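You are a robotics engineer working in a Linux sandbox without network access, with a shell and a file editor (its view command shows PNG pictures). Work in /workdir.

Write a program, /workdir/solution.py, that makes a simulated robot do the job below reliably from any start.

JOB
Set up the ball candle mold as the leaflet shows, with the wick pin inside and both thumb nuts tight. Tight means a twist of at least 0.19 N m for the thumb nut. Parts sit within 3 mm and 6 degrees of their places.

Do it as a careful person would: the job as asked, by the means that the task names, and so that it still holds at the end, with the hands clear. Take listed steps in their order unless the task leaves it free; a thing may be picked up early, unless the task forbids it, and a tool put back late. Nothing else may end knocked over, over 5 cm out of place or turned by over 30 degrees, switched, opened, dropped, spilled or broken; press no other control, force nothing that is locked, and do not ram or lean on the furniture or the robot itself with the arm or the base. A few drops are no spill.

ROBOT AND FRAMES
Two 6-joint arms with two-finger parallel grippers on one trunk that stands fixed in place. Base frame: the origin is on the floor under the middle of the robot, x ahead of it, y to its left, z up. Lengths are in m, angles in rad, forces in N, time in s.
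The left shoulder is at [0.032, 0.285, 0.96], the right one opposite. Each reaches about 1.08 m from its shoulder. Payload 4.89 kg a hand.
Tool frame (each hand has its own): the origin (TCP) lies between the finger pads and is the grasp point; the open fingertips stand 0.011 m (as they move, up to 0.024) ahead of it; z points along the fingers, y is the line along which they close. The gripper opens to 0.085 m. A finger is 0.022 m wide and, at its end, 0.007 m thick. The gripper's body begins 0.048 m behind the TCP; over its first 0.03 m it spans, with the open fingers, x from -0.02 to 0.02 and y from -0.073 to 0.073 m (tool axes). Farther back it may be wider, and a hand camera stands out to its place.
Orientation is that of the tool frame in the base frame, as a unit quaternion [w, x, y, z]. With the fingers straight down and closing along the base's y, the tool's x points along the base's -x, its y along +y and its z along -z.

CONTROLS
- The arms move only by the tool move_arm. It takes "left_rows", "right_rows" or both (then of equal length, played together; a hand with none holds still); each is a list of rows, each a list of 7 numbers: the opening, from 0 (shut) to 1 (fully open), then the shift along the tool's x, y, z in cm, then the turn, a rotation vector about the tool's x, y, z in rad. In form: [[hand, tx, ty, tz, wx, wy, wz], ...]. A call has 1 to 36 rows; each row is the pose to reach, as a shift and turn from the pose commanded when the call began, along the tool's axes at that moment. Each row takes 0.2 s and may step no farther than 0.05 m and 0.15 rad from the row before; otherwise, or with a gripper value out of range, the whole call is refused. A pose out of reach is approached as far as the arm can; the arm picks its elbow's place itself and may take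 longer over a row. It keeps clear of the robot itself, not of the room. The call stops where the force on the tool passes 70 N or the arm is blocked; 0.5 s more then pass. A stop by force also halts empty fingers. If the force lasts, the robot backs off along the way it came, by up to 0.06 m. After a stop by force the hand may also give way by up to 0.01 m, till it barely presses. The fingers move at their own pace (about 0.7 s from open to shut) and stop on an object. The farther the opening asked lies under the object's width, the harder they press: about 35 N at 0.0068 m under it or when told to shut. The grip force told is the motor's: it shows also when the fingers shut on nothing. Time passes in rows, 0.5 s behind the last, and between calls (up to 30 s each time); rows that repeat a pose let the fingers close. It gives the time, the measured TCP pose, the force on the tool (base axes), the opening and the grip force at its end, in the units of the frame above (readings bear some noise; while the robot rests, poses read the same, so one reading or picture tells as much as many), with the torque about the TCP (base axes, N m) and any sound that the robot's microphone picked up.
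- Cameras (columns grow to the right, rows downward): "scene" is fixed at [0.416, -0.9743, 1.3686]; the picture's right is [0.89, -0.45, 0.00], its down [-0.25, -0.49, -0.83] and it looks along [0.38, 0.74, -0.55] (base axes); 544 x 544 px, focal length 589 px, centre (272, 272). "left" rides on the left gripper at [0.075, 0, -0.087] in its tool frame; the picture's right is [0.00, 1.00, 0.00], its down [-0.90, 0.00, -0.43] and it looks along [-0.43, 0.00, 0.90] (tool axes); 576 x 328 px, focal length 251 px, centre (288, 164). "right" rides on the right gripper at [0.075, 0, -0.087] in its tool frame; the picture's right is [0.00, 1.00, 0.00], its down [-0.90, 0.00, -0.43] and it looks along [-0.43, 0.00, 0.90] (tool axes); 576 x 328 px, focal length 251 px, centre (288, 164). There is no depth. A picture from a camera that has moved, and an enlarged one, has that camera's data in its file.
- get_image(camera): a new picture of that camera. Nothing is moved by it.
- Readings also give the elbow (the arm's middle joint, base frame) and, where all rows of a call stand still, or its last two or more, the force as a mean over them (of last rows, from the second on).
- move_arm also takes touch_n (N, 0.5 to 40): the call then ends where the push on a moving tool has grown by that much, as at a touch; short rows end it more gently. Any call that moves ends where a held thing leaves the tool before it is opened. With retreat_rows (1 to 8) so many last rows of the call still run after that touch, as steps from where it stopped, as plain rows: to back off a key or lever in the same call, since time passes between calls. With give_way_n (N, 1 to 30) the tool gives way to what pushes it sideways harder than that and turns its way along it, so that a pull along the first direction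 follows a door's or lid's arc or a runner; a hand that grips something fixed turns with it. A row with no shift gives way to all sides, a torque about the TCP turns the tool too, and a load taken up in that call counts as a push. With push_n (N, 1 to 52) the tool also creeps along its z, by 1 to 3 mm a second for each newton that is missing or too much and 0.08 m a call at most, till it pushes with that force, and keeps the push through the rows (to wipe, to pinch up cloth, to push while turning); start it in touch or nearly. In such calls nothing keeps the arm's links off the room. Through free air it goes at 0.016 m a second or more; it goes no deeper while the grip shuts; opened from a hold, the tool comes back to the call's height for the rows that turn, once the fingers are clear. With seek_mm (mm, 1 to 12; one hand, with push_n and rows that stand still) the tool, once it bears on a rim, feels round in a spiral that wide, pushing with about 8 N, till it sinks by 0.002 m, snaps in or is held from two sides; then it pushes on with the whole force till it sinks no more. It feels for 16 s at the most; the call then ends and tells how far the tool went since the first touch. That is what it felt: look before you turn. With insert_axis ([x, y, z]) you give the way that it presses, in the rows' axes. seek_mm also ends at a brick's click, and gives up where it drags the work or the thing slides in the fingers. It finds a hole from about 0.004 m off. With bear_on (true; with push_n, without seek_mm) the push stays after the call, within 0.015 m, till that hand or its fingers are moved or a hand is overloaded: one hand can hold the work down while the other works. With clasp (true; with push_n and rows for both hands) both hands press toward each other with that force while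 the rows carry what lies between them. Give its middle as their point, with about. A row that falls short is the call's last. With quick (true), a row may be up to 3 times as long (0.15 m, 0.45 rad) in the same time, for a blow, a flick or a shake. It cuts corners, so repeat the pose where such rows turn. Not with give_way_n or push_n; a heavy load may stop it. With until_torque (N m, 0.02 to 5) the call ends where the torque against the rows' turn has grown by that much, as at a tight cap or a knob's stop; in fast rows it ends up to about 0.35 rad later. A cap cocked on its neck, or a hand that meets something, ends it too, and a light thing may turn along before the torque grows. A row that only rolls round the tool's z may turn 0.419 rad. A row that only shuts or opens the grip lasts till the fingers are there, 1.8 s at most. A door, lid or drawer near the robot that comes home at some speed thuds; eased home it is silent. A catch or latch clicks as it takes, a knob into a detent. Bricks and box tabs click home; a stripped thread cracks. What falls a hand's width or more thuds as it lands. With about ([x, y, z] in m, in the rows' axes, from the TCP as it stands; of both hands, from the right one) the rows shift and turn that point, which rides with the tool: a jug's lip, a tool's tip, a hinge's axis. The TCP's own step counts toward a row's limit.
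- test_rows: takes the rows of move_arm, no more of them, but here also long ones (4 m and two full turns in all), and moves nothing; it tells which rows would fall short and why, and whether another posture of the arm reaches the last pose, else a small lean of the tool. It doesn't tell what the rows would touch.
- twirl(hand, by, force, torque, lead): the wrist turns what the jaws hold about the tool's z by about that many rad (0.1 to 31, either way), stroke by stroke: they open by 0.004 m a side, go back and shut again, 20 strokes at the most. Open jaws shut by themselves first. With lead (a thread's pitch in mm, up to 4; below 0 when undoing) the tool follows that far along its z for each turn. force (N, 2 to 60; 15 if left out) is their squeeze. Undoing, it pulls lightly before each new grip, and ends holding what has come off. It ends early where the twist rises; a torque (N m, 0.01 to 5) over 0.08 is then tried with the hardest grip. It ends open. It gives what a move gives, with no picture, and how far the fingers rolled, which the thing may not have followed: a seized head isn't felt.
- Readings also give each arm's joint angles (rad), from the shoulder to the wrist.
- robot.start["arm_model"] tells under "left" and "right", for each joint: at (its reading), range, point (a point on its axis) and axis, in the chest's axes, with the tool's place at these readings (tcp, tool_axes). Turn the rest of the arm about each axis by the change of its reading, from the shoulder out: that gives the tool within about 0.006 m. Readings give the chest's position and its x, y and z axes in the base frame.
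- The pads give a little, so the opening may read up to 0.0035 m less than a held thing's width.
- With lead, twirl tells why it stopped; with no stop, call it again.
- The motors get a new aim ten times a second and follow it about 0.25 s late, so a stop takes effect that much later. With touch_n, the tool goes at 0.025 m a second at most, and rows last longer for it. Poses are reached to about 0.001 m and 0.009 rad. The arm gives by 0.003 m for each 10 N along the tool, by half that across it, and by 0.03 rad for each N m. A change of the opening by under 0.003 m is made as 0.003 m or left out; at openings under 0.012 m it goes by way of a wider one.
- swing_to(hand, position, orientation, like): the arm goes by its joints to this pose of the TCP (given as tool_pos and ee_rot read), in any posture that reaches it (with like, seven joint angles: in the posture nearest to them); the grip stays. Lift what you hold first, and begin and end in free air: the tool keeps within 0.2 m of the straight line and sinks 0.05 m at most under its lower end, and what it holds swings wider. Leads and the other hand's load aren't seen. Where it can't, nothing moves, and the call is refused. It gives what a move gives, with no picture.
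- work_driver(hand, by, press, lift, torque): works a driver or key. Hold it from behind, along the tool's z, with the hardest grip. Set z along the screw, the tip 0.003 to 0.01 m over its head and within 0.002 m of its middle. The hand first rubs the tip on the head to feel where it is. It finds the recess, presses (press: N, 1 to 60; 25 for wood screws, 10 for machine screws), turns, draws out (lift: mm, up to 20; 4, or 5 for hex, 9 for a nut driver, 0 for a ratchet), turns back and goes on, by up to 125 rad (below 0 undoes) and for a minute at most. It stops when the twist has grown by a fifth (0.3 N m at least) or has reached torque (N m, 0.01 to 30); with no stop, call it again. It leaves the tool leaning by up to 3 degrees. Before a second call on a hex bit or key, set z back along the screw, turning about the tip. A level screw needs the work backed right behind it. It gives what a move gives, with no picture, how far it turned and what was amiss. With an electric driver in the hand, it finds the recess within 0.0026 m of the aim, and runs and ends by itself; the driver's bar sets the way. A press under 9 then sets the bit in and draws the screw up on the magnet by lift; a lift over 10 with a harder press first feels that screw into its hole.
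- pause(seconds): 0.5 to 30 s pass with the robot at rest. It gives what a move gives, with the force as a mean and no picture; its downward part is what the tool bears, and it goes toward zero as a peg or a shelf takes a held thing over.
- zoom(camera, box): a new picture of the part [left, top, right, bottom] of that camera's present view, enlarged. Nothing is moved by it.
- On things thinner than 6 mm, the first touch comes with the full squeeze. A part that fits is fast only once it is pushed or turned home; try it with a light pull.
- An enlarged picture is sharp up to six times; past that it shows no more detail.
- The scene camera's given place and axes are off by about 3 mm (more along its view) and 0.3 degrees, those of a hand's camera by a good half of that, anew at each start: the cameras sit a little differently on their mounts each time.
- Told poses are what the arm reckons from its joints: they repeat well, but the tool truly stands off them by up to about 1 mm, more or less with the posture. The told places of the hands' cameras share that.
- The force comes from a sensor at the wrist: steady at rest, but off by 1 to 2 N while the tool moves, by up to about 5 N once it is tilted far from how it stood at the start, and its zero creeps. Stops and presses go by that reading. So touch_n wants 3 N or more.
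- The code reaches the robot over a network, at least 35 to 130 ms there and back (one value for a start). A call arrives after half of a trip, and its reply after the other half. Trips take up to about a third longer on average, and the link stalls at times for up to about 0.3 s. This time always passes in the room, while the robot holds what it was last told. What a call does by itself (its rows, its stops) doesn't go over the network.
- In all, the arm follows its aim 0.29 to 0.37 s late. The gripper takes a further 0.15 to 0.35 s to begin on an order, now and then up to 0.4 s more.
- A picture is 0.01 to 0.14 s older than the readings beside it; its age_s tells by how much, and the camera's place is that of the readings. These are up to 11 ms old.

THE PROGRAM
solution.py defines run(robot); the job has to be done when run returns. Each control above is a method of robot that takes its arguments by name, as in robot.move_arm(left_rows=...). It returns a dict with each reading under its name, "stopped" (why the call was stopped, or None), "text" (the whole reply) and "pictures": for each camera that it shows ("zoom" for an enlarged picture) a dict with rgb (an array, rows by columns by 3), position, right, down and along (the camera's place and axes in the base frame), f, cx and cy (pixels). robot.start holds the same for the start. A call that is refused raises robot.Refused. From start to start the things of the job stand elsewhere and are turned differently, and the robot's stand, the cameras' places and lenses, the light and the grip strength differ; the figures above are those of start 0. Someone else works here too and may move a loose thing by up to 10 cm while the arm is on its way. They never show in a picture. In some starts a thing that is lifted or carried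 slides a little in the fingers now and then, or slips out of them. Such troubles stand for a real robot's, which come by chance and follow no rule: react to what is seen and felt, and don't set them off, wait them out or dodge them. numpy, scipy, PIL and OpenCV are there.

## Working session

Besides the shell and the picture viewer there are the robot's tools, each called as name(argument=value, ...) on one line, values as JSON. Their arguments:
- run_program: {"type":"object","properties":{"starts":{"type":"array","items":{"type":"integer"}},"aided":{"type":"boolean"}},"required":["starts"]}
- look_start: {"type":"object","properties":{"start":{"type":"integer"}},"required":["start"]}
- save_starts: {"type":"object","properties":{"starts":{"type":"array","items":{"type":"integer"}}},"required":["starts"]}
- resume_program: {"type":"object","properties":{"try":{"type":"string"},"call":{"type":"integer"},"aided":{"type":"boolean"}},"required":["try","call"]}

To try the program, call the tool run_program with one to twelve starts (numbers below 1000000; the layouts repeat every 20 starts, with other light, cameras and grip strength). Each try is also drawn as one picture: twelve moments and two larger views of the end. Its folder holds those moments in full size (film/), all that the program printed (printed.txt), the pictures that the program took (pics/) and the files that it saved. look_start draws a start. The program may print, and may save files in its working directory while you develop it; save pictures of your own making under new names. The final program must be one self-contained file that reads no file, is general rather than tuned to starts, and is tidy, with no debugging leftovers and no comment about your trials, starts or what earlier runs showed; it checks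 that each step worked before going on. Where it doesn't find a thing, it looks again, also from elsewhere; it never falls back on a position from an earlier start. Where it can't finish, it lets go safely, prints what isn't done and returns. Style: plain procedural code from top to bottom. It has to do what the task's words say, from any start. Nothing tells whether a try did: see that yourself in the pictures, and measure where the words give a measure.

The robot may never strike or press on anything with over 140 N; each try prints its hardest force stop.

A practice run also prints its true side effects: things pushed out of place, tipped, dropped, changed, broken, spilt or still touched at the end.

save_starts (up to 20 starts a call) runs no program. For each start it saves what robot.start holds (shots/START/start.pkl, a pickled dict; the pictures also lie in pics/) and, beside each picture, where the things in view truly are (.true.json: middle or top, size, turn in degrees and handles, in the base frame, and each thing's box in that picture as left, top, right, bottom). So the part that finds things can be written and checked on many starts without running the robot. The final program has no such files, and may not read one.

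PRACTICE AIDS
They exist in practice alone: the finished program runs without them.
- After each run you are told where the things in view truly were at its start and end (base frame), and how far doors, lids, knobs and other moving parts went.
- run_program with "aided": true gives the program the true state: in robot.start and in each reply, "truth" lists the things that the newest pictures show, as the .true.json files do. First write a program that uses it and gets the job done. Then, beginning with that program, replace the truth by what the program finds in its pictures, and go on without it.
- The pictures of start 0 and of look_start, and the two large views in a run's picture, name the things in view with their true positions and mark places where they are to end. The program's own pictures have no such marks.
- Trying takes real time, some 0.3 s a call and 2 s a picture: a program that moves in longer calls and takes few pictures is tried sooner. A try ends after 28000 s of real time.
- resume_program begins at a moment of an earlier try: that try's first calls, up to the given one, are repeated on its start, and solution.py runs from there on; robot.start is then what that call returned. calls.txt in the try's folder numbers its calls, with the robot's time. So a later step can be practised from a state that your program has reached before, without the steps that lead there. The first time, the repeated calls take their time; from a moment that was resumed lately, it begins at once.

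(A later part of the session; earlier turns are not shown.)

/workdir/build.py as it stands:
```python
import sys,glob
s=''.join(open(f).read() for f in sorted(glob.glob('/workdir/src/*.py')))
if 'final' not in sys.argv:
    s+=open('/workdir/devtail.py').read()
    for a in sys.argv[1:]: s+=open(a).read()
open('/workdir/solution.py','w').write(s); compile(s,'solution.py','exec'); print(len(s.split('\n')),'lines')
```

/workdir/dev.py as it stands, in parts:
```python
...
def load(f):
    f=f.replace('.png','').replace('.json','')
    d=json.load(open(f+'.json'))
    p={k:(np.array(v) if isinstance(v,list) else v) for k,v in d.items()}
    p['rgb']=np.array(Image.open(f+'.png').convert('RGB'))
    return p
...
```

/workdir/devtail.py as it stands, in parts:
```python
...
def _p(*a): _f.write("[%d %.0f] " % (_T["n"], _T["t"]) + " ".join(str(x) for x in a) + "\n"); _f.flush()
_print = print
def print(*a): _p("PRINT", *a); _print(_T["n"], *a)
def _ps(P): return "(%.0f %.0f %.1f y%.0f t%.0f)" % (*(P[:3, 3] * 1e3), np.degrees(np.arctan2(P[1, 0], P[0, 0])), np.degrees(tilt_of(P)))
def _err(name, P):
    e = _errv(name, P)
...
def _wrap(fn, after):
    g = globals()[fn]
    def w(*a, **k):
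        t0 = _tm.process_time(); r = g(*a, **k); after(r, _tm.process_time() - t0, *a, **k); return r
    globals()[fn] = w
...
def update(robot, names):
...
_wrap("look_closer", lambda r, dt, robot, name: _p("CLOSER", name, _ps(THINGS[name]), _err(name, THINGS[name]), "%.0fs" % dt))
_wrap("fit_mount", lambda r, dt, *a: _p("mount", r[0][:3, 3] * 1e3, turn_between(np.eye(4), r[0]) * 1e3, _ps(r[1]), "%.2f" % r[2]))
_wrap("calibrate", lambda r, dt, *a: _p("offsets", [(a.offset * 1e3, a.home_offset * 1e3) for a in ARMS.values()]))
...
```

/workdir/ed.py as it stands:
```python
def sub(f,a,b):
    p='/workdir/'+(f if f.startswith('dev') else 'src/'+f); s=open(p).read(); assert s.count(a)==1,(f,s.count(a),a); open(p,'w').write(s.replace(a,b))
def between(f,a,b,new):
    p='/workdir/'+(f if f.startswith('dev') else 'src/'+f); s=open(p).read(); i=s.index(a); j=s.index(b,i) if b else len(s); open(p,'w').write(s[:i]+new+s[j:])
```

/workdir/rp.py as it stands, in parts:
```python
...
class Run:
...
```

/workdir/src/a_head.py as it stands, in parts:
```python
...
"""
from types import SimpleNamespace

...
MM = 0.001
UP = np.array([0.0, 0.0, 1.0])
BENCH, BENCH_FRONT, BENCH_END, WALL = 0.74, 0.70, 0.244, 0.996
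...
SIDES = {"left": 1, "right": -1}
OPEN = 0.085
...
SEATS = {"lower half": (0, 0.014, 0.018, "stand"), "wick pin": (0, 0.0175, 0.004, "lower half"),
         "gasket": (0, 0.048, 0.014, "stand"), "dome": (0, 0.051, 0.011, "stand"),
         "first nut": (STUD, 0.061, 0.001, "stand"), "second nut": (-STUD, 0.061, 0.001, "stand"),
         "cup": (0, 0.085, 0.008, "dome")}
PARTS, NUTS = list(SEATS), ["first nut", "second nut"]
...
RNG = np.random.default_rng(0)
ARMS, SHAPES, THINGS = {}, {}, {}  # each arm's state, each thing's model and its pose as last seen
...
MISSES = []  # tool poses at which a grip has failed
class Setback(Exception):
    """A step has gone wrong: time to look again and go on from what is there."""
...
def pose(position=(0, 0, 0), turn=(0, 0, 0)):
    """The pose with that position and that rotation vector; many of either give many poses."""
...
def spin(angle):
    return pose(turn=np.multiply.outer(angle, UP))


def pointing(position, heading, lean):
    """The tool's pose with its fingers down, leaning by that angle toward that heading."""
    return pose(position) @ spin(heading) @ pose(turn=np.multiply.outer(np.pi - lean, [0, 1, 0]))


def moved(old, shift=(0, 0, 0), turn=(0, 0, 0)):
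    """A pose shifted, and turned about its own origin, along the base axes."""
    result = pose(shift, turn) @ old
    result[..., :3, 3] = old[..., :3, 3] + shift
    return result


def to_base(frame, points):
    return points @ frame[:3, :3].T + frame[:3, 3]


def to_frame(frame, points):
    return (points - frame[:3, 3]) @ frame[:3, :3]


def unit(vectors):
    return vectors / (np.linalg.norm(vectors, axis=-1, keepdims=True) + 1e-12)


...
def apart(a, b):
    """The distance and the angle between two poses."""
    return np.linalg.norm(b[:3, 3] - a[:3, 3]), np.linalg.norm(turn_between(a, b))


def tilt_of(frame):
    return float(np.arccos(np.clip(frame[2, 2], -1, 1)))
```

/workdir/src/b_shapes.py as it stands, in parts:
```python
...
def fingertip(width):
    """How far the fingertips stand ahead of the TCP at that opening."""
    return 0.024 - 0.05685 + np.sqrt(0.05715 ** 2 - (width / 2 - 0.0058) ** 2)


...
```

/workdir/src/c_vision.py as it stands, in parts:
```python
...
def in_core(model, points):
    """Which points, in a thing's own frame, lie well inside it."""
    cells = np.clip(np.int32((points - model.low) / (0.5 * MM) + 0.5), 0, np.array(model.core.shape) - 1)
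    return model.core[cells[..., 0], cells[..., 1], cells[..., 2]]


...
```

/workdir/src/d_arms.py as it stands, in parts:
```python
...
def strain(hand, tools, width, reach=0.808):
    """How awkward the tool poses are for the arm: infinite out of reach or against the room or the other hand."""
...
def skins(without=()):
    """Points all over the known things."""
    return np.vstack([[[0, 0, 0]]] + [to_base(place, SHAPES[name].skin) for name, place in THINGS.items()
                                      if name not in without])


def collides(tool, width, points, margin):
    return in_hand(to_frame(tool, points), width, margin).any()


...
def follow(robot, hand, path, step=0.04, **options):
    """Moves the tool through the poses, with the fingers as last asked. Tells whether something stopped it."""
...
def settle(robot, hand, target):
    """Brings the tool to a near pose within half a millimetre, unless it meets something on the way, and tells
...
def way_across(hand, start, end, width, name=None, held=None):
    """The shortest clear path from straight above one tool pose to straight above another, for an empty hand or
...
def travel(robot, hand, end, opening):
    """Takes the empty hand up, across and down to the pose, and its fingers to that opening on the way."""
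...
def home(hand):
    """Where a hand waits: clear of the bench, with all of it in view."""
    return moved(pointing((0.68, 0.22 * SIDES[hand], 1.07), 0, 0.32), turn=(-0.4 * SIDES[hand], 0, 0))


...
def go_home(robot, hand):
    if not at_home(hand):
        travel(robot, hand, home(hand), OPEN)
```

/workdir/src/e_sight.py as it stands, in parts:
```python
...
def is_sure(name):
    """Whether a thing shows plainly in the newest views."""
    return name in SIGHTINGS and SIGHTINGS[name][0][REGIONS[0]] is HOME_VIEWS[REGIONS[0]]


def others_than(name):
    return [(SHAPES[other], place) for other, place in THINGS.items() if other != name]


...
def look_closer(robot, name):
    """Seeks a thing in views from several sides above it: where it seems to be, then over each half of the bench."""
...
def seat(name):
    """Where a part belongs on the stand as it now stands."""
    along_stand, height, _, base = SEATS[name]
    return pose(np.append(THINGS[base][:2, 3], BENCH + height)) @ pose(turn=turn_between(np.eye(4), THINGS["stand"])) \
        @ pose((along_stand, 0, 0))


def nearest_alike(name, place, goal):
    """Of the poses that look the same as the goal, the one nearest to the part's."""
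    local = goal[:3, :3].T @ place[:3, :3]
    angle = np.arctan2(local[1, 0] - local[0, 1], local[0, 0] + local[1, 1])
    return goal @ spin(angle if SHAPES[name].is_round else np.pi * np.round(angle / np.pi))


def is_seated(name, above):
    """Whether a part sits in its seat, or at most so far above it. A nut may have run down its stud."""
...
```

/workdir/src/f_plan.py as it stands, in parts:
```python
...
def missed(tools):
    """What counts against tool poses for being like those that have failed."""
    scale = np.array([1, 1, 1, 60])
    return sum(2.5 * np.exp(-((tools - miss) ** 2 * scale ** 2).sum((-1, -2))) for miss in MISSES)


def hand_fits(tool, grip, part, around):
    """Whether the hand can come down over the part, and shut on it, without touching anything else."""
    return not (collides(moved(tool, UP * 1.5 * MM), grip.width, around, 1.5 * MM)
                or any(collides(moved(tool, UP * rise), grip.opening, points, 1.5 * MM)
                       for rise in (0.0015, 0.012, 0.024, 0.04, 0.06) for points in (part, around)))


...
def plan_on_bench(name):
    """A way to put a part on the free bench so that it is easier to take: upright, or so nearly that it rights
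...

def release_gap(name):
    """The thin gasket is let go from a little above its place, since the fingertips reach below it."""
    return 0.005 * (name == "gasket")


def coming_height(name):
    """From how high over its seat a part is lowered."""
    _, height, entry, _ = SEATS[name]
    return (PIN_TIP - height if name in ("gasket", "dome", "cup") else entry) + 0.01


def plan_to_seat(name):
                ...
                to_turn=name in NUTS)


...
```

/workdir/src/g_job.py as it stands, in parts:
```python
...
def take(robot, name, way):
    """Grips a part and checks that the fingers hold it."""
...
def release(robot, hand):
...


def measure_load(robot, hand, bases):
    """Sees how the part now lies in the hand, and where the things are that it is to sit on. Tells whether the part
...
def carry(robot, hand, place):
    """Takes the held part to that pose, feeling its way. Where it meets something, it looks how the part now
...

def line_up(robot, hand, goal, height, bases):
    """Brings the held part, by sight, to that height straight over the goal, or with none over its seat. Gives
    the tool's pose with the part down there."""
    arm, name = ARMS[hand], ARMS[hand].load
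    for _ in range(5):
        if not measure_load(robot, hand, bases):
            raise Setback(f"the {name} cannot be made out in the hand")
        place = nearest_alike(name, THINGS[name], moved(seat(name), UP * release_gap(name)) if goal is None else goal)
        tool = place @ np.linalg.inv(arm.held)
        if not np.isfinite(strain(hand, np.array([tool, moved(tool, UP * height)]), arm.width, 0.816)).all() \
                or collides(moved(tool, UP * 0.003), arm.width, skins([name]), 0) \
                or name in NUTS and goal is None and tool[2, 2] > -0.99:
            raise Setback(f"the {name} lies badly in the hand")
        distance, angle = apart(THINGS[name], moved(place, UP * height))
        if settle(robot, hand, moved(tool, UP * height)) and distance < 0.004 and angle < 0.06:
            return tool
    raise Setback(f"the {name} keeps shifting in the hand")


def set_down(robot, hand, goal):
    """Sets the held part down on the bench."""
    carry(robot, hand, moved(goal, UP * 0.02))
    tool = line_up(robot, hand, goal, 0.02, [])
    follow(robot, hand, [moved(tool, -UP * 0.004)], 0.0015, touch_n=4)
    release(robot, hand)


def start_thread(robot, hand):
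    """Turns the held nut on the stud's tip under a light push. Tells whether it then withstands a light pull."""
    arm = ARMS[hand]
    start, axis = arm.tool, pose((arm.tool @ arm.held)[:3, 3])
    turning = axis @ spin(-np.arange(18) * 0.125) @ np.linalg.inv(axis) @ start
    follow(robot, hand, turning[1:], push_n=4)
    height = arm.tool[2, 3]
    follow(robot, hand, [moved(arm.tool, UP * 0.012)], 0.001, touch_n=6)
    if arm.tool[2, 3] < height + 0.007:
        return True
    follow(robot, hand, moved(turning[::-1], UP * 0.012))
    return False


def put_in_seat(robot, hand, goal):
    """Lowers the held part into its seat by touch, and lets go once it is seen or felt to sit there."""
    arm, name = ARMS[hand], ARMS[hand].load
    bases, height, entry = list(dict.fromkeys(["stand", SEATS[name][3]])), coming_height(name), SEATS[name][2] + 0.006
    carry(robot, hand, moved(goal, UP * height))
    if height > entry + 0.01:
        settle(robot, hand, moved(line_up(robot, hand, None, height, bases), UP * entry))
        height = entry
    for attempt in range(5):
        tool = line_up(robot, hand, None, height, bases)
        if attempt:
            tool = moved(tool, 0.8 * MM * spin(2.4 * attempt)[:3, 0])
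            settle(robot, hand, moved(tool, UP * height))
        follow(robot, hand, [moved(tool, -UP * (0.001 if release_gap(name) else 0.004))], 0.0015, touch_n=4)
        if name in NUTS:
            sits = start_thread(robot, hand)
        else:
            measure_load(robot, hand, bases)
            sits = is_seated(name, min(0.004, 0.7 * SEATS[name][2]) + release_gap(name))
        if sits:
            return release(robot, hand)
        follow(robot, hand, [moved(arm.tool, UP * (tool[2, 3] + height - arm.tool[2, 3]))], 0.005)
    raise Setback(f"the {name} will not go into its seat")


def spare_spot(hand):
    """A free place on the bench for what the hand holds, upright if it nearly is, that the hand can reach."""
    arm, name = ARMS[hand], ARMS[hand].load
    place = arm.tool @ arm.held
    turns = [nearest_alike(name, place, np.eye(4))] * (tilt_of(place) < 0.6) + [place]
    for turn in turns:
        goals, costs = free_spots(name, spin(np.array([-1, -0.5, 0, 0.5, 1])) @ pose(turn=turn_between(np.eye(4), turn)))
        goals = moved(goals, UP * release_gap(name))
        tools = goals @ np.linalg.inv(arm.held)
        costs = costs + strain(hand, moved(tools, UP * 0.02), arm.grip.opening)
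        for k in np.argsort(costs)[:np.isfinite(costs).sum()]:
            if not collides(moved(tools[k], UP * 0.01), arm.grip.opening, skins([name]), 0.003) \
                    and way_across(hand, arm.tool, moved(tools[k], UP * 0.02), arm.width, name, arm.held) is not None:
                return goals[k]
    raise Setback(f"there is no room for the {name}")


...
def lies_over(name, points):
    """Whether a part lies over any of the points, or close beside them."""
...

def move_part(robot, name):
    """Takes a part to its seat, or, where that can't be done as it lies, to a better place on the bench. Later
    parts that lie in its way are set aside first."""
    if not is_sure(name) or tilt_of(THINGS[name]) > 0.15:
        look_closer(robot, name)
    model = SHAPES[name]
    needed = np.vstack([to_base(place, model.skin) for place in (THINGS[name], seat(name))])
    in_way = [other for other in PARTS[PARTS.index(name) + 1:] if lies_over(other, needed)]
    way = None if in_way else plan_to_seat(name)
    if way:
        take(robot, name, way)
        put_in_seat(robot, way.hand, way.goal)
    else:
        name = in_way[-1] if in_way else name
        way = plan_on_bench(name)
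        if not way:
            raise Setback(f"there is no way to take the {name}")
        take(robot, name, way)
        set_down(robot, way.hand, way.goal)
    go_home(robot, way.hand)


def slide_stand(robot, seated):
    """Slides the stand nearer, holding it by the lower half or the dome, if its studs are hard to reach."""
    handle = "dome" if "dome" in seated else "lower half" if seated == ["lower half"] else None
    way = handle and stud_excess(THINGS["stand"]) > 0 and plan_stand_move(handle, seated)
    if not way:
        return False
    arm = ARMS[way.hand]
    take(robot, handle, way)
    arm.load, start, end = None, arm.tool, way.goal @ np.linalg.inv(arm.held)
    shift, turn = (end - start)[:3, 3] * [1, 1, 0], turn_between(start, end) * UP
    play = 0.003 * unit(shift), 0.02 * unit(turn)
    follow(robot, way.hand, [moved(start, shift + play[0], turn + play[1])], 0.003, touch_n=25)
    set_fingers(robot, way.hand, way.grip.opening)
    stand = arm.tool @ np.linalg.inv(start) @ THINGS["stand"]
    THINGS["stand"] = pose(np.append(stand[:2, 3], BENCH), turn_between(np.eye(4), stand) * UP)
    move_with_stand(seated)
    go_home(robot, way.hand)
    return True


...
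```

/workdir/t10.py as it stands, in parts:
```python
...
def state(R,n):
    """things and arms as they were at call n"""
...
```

```bash
cd /workdir && python - <<'EOF'
from ed import *
sub('f_plan.py','''def release_gap(''','''def slide_costs(name, shifts):
    """What speaks against sliding a part by each of the shifts: things in its way, and little room at the end."""
    points, around, costs = to_base(THINGS[name], SHAPES[name].skin[:300]), skins([name]), []
    tall = cKDTree(np.vstack([[[0, 0]], around[around[:, 2] > points[:, 2].min() + 0.003, :2]]))
    for shift in shifts:
        swept = np.vstack([points + UP * 1.5 * MM + share * shift for share in np.linspace(0.1, 1, 8)])
        rubbing = sum(in_core(model, to_frame(at, swept)).mean() for model, at in others_than(name))
        x, y, _ = points.mean(0) + shift
        outside = np.maximum([x - WALL + 0.1, BENCH_FRONT + 0.05 - x, -0.22 - y, y - 0.2], 0).sum()
        costs.append(300 * rubbing + 150 * outside - 100 * min(tall.query((points + shift)[:, :2])[0].mean(), 0.05))
    return costs


def plan_nudge(name):
    """A way to bring a part into the open with the shut fingertips, pushing from behind or dragging from on top."""
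    points, around = to_base(THINGS[name], SHAPES[name].skin), skins([name])
    middle, low, top = points.mean(0), points[:, 2].min(), points[:, 2].max()
    heading, lean = (values.ravel() for values in np.meshgrid(np.arange(12) * np.pi / 6, [0, 0.3, -0.3, 0.6, -0.6]))
    tips = pointing(np.outer(0.011 * np.abs(np.sin(lean)), UP), heading, lean) @ pose(-UP * fingertip(0))
    ways, options = spin(np.arange(16) * np.pi / 8)[:, :3, 0], []
    for way, cost in zip(ways, slide_costs(name, 0.03 * ways)):
        in_line = np.abs((points - middle) @ np.cross(way, UP)) < 0.008
        back = ((middle - points[in_line]) @ way).max(initial=0)
        starts = [((middle - (back + gap) * way) * [1, 1, 0] + UP * z, gap, False) for gap in (0.01, 0.015, -0.025)
                  for z in (low + MM, (low + top) / 2)]
        starts += [(point + UP * MM, 0, True) for point in points[points[:, 2] > top - MM][:4]]
        for (start, gap, on_top), hand in itertools.product(starts, ARMS):
            tools, shift = moved(tips, start), (0.03 + abs(gap)) * way
            costs = cost + 2 * on_top + lean ** 2 + missed(tools) + RNG.uniform(0, 0.3, len(tools)) \\
                + strain(hand, tools, 0) + strain(hand, moved(tools, shift), 0) + strain(hand, moved(tools, UP * 0.04), 0)
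            options += [(costs[k], hand, tools[k], shift, on_top) for k in np.flatnonzero(np.isfinite(costs))]
    around = around[np.linalg.norm(around - middle, axis=1) < 0.25]
    for _, hand, tool, shift, on_top in sorted(options, key=lambda option: option[0]):
        if hand_fits(tool, SimpleNamespace(width=0, opening=0), points, around) \\
                and not any(collides(moved(tool, UP * 1.5 * MM + share * shift), 0, around, MM) for share in (0.3, 0.6, 1)) \\
                and way_across(hand, home(hand), moved(tool, UP * 0.04), 0) is not None:
            return hand, tool, shift, on_top
    raise Setback(f"there is no way to take the {name}")


def release_gap(''')
sub('a_head.py','from types import','import itertools\nfrom types import')
between('g_job.py','def line_up(','def start_thread(','''def line_up(robot, hand, goal, height, bases):
    """Brings the held part, by sight, to that height straight over the goal, or with none over its seat. Gives
    the tool's pose with the part down there, or None if it has met something."""
    arm, name = ARMS[hand], ARMS[hand].load
    for _ in range(5):
        if not measure_load(robot, hand, bases):
            raise Setback(f"the {name} cannot be made out in the hand")
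        place = nearest_alike(name, THINGS[name], moved(seat(name), UP * release_gap(name)) if goal is None else goal)
        tool = place @ np.linalg.inv(arm.held)
        if not np.isfinite(strain(hand, np.array([tool, moved(tool, UP * height)]), arm.width, 0.816)).all() \\
                or collides(moved(tool, UP * 0.003), arm.width, skins([name]), 0) \\
                or name in NUTS and goal is None and tool[2, 2] > -0.99:
            raise Setback(f"the {name} lies badly in the hand")
        distance, angle = apart(THINGS[name], moved(place, UP * height))
        if not settle(robot, hand, moved(tool, UP * height)):
            return None
        if distance < 0.004 and angle < 0.06:
            return tool
    raise Setback(f"the {name} keeps shifting in the hand")


def set_down(robot, hand, goal):
    """Sets the held part down on the bench."""
    carry(robot, hand, moved(goal, UP * 0.02))
    tool = line_up(robot, hand, goal, 0.02, [])
    if tool is None:
        raise Setback(f"the {ARMS[hand].load} has met something over the bench")
    follow(robot, hand, [moved(tool, -UP * 0.004)], 0.0015, touch_n=4)
    release(robot, hand)


def nudge(robot, name):
    """Slides a part that cannot be gripped where it lies a little way into the open."""
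    hand, tool, shift, on_top = plan_nudge(name)
    MISSES.append(tool)
    travel(robot, hand, moved(tool, UP * 0.04), 0)
    if settle(robot, hand, moved(tool, UP * 0.012)):
        follow(robot, hand, [moved(tool, -UP * (0.008 if on_top else 0.001))], 0.0015, touch_n=4)
        follow(robot, hand, [moved(ARMS[hand].tool, shift - UP * MM * on_top)], 0.003, touch_n=7)
    go_home(robot, hand)


''')
between('g_job.py','def put_in_seat(','def spare_spot(','''def put_in_seat(robot, hand, goal):
    """Lowers the held part into its seat by touch, and lets go once it is seen or felt to sit there. A part that
    goes over the pin is lined up above the pin first, and taken up there again if it meets something."""
    arm, name = ARMS[hand], ARMS[hand].load
    bases, top, entry = list(dict.fromkeys(["stand", SEATS[name][3]])), coming_height(name), SEATS[name][2] + 0.006
    carry(robot, hand, moved(goal, UP * top))
    height = top
    for attempt in range(6):
        tool = line_up(robot, hand, None, height, bases)
        if tool is not None and height > entry + 0.01:
            height = entry
            tool = line_up(robot, hand, None, entry, bases) if settle(robot, hand, moved(tool, UP * entry)) else None
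        if tool is None:
            height = top
        else:
            if attempt:
                tool = moved(tool, 0.8 * MM * spin(2.4 * attempt)[:3, 0])
                settle(robot, hand, moved(tool, UP * height))
            follow(robot, hand, [moved(tool, -UP * (0.001 if release_gap(name) else 0.004))], 0.0015, touch_n=4)
            if start_thread(robot, hand) if name in NUTS else measure_load(robot, hand, bases) \\
                    and is_seated(name, min(0.004, 0.7 * SEATS[name][2]) + release_gap(name)):
                return release(robot, hand)
        rise = goal[2, 3] + height - (arm.tool @ arm.held)[2, 3]
        follow(robot, hand, [moved(arm.tool, UP * max(rise, 0.006))], 0.005, touch_n=15)
    raise Setback(f"the {name} will not go into its seat")


''')
between('g_job.py','def move_part(','def slide_stand(','''def move_part(robot, name):
    """Takes a part to its seat, or, where that can't be done as it lies, to a better place on the bench. Later
    parts that lie in its way are set aside first."""
    if not is_sure(name) or tilt_of(THINGS[name]) > 0.15:
        look_closer(robot, name)
    needed = np.vstack([to_base(place, SHAPES[name].skin) for place in (THINGS[name], seat(name))])
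    in_way = [other for other in PARTS[PARTS.index(name) + 1:] if lies_over(other, needed)]
    name = in_way[-1] if in_way else name
    to_seat = None if in_way else plan_to_seat(name)
    way = to_seat or plan_on_bench(name)
    if way:
        take(robot, name, way)
        (put_in_seat if to_seat else set_down)(robot, way.hand, way.goal)
        go_home(robot, way.hand)
    else:
        nudge(robot, name)


''')
sub('devtail.py','''_wrap("fit_mount"''','''_wrap("plan_nudge", lambda r, dt, name: _p("NUDGE", name, r[0], _ps(r[1]), r[2] * 1e3, r[3], "%.0fs" % dt))
_wrap("fit_mount"''')
EOF
cat > t12.py <<'EOF'
from t10 import *
C=[c for f in ('fails_first_nut.pkl','fails_wick_pin.pkl') for c in pickle.load(open(f,'rb'))]
for run,n,name in (('018_start21',479,'second nut'),('018_start31',363,'first nut')):
    state(Run(run),n); C.append((name,dict(THINGS)))
for h in SIDES: ARMS[h].tool=home(h)
for name,T in C:
    THINGS.clear(); THINGS.update(T); out=name+str((to_base(T[name],SHAPES[name].middle)*1e3).round()); t0=time.time(); MISSES.clear()
    for k in range(4):
        if plan_to_seat(name) or plan_on_bench(name): out+=' GRIP'; break
        try: hand,tool,shift,top=plan_nudge(name)
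        except Setback: out+=' NONE'; break
        MISSES.append(tool); THINGS[name]=moved(THINGS[name],unit(shift)*0.03); out+=' %s%s t%.0f'%('top' if top else 'side',(shift[:2]*1e3).round(),np.degrees(tilt_of(tool)))
    print(out,'%.0fs'%(time.time()-t0),flush=True)
EOF
python t12.py
```

```text
first nut[ 910. -112.  751.] top[-11.  28.] t163 side[15. 37.] t163 GRIP 7s
first nut[805.  17. 765.] top[-28.  11.] t146 GRIP 4s
first nut[854. -48. 767.] NONE 11s
first nut[ 913. -194.  756.] side[-42.  17.] t146 side[-42.  17.] t146 GRIP 6s
first nut[780. -42. 765.] NONE 8s
first nut[ 943. -111.  753.] top[-28.  11.] t163 GRIP 3s
wick pin[856.  12. 750.] side[51. 21.] t163 GRIP 3s
wick pin[ 933. -156.  755.] top[-11.  28.] t163 GRIP 4s
gasket[ 953. -257.  742.] side[ -0. -40.] t146 NONE 2s
gasket[814. -41. 754.] top[-11. -28.] t163 GRIP 6s
gasket[950. -82. 742.] side[-51.  21.] t163 GRIP 2s
gasket[ 954. -262.  742.] top[ 0. 30.] t163 top[ -0. -30.] t163 top[11. 28.] t146 top[ 0. 30.] t163 4s
gasket[ 951. -206.  742.] side[15. 37.] t146 side[-17. -42.] t146 side[ -0. -40.] t146 top[ 0. 30.] t146 4s
second nut[ 823. -115.  752.] GRIP 1s
first nut[845. -95. 766.] top[ 21. -21.] t180 GRIP 6s
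```

```bash
cd /workdir && python - <<'EOF'
from ed import *
sub('f_plan.py','''        in_line = np.abs((points - middle) @ np.cross(way, UP)) < 0.008
        back = ((middle - points[in_line]) @ way).max(initial=0)
        starts = [((middle - (back + gap) * way) * [1, 1, 0] + UP * z, gap, False) for gap in (0.01, 0.015, -0.025)
                  for z in (low + MM, (low + top) / 2)]
        starts += [(point + UP * MM, 0, True) for point in points[points[:, 2] > top - MM][:4]]
        for (start, gap, on_top), hand in itertools.product(starts, ARMS):
            tools, shift = moved(tips, start), (0.03 + abs(gap)) * way
            costs = cost + 2 * on_top + lean ** 2 + missed(tools) + RNG.uniform(0, 0.3, len(tools)) \\
                + strain(hand, tools, 0) + strain(hand, moved(tools, shift), 0) + strain(hand, moved(tools, UP * 0.04), 0)
            options += [(costs[k], hand, tools[k], shift, on_top) for k in np.flatnonzero(np.isfinite(costs))]
''','''        side = np.cross(way, UP)
        back = ((middle - points[np.abs((points - middle) @ side) < 0.008]) @ way).max(initial=0)
        starts = [((middle - (back + gap) * way + offset * side) * [1, 1, 0] + UP * z, abs(gap), 300 * abs(offset))
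                  for gap, offset in ((0.01, 0), (0.015, 0), (-0.025, 0), (0.012, 0.01), (0.012, -0.01))
                  for z in (low + MM, (low + top) / 2)]
        starts += [(point + UP * MM, 0, 2) for point in points[points[:, 2] > top - MM][:4]]
        for (start, gap, extra), hand in itertools.product(starts, ARMS):
            tools, shift = moved(tips, start), (0.03 + gap) * way
            costs = cost + extra + lean ** 2 + missed(tools) + RNG.uniform(0, 0.3, len(tools)) \\
                + sum(strain(hand, moved(tools, step), 0) for step in (0 * UP, shift, UP * 0.04))
            options += [(costs[k], hand, tools[k], shift, gap == 0) for k in np.flatnonzero(np.isfinite(costs))]
''')
sub('devtail.py','''def print(*a): _p("PRINT", *a); _print(_T["n"], *a)''','''def print(*a):
    _p("PRINT", *a)
    if not str(a[0]).startswith("Setback"): _print(_T["n"], " ".join(a)[:40])''')
EOF
cat > inject.py <<'EOF'

# ---- practice only: drop each part once at a random moment of its carry; the nuts are not run down
import os as _os
_R = np.random.default_rng(int.from_bytes(_os.urandom(4), "little")); _I = {"left": {n: 1 for n in PARTS}, "at": None}
_carry0 = carry
def carry(robot, hand, place):
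    name = ARMS[hand].load
    if _I["left"].get(name) and _R.random() < 0.85:
        _I["left"][name] -= 1; _I["at"] = _R.choice(["lift", "glide", "hover"], p=[0.2, 0.6, 0.2])
    try:
        _carry0(robot, hand, place)
        if _I["at"]:
            _I["at"] = "now"; follow(robot, hand, [ARMS[hand].tool])
    finally: _I["at"] = None
def _fault(s, name, kw):
    at = _I["at"]
    if name == "move_arm" and (at == "now" or at == "lift" and kw.get("touch_n") == 10 or at in ("lift", "glide") and kw.get("touch_n") == 6):
        key = "left_rows" if "left_rows" in kw else "right_rows"; rows = kw[key]; k = int(_R.integers(len(rows) // 2 if at == "lift" else 0, len(rows))) + 1
        _I["at"] = None; r = s.r.move_arm(**dict(kw, **{key: rows[:k]})); _T["n"] += 1
        w = r[key[:-4] + "opening"]; _p("INJECT", at, r[key[:-4] + "tool_pos"])
        s.r.move_arm(**{key: [[min(1, (w + 0.01) / OPEN), 0, 0, 0, 0, 0, 0]]}); _T["n"] += 1
        return {key: [[rows[0][0], 0, 0, 0, 0, 0, 0]]}
    return kw
def tighten(robot, name):
    return True
EOF
python t12.py | head -5; python build.py inject.py
```

```text
first nut[ 910. -112.  751.] top[-11.  28.] t163 side[15. 37.] t163 GRIP 7s
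first nut[805.  17. 765.] top[-28.  11.] t146 GRIP 5s
first nut[854. -48. 767.] NONE 12s
first nut[ 913. -194.  756.] side[-42.  17.] t146 side[-42.  17.] t146 GRIP 7s
first nut[780. -42. 765.] side[ -0. -42.] t163 top[-21. -21.] t180 GRIP 11s
1644 linesTraceback (most recent call last):
  File "/workdir/t12.py", line 13, in <module>
    print(out,'%.0fs'%(time.time()-t0),flush=True)
    ~~~~~^^^^^^^^^^^^^^^^^^^^^^^^^^^^^^^^^^^^^^^^^
BrokenPipeError: [Errno 32] Broken pipe
Exception ignored on flushing sys.stdout:
BrokenPipeError: [Errno 32] Broken pipe
```

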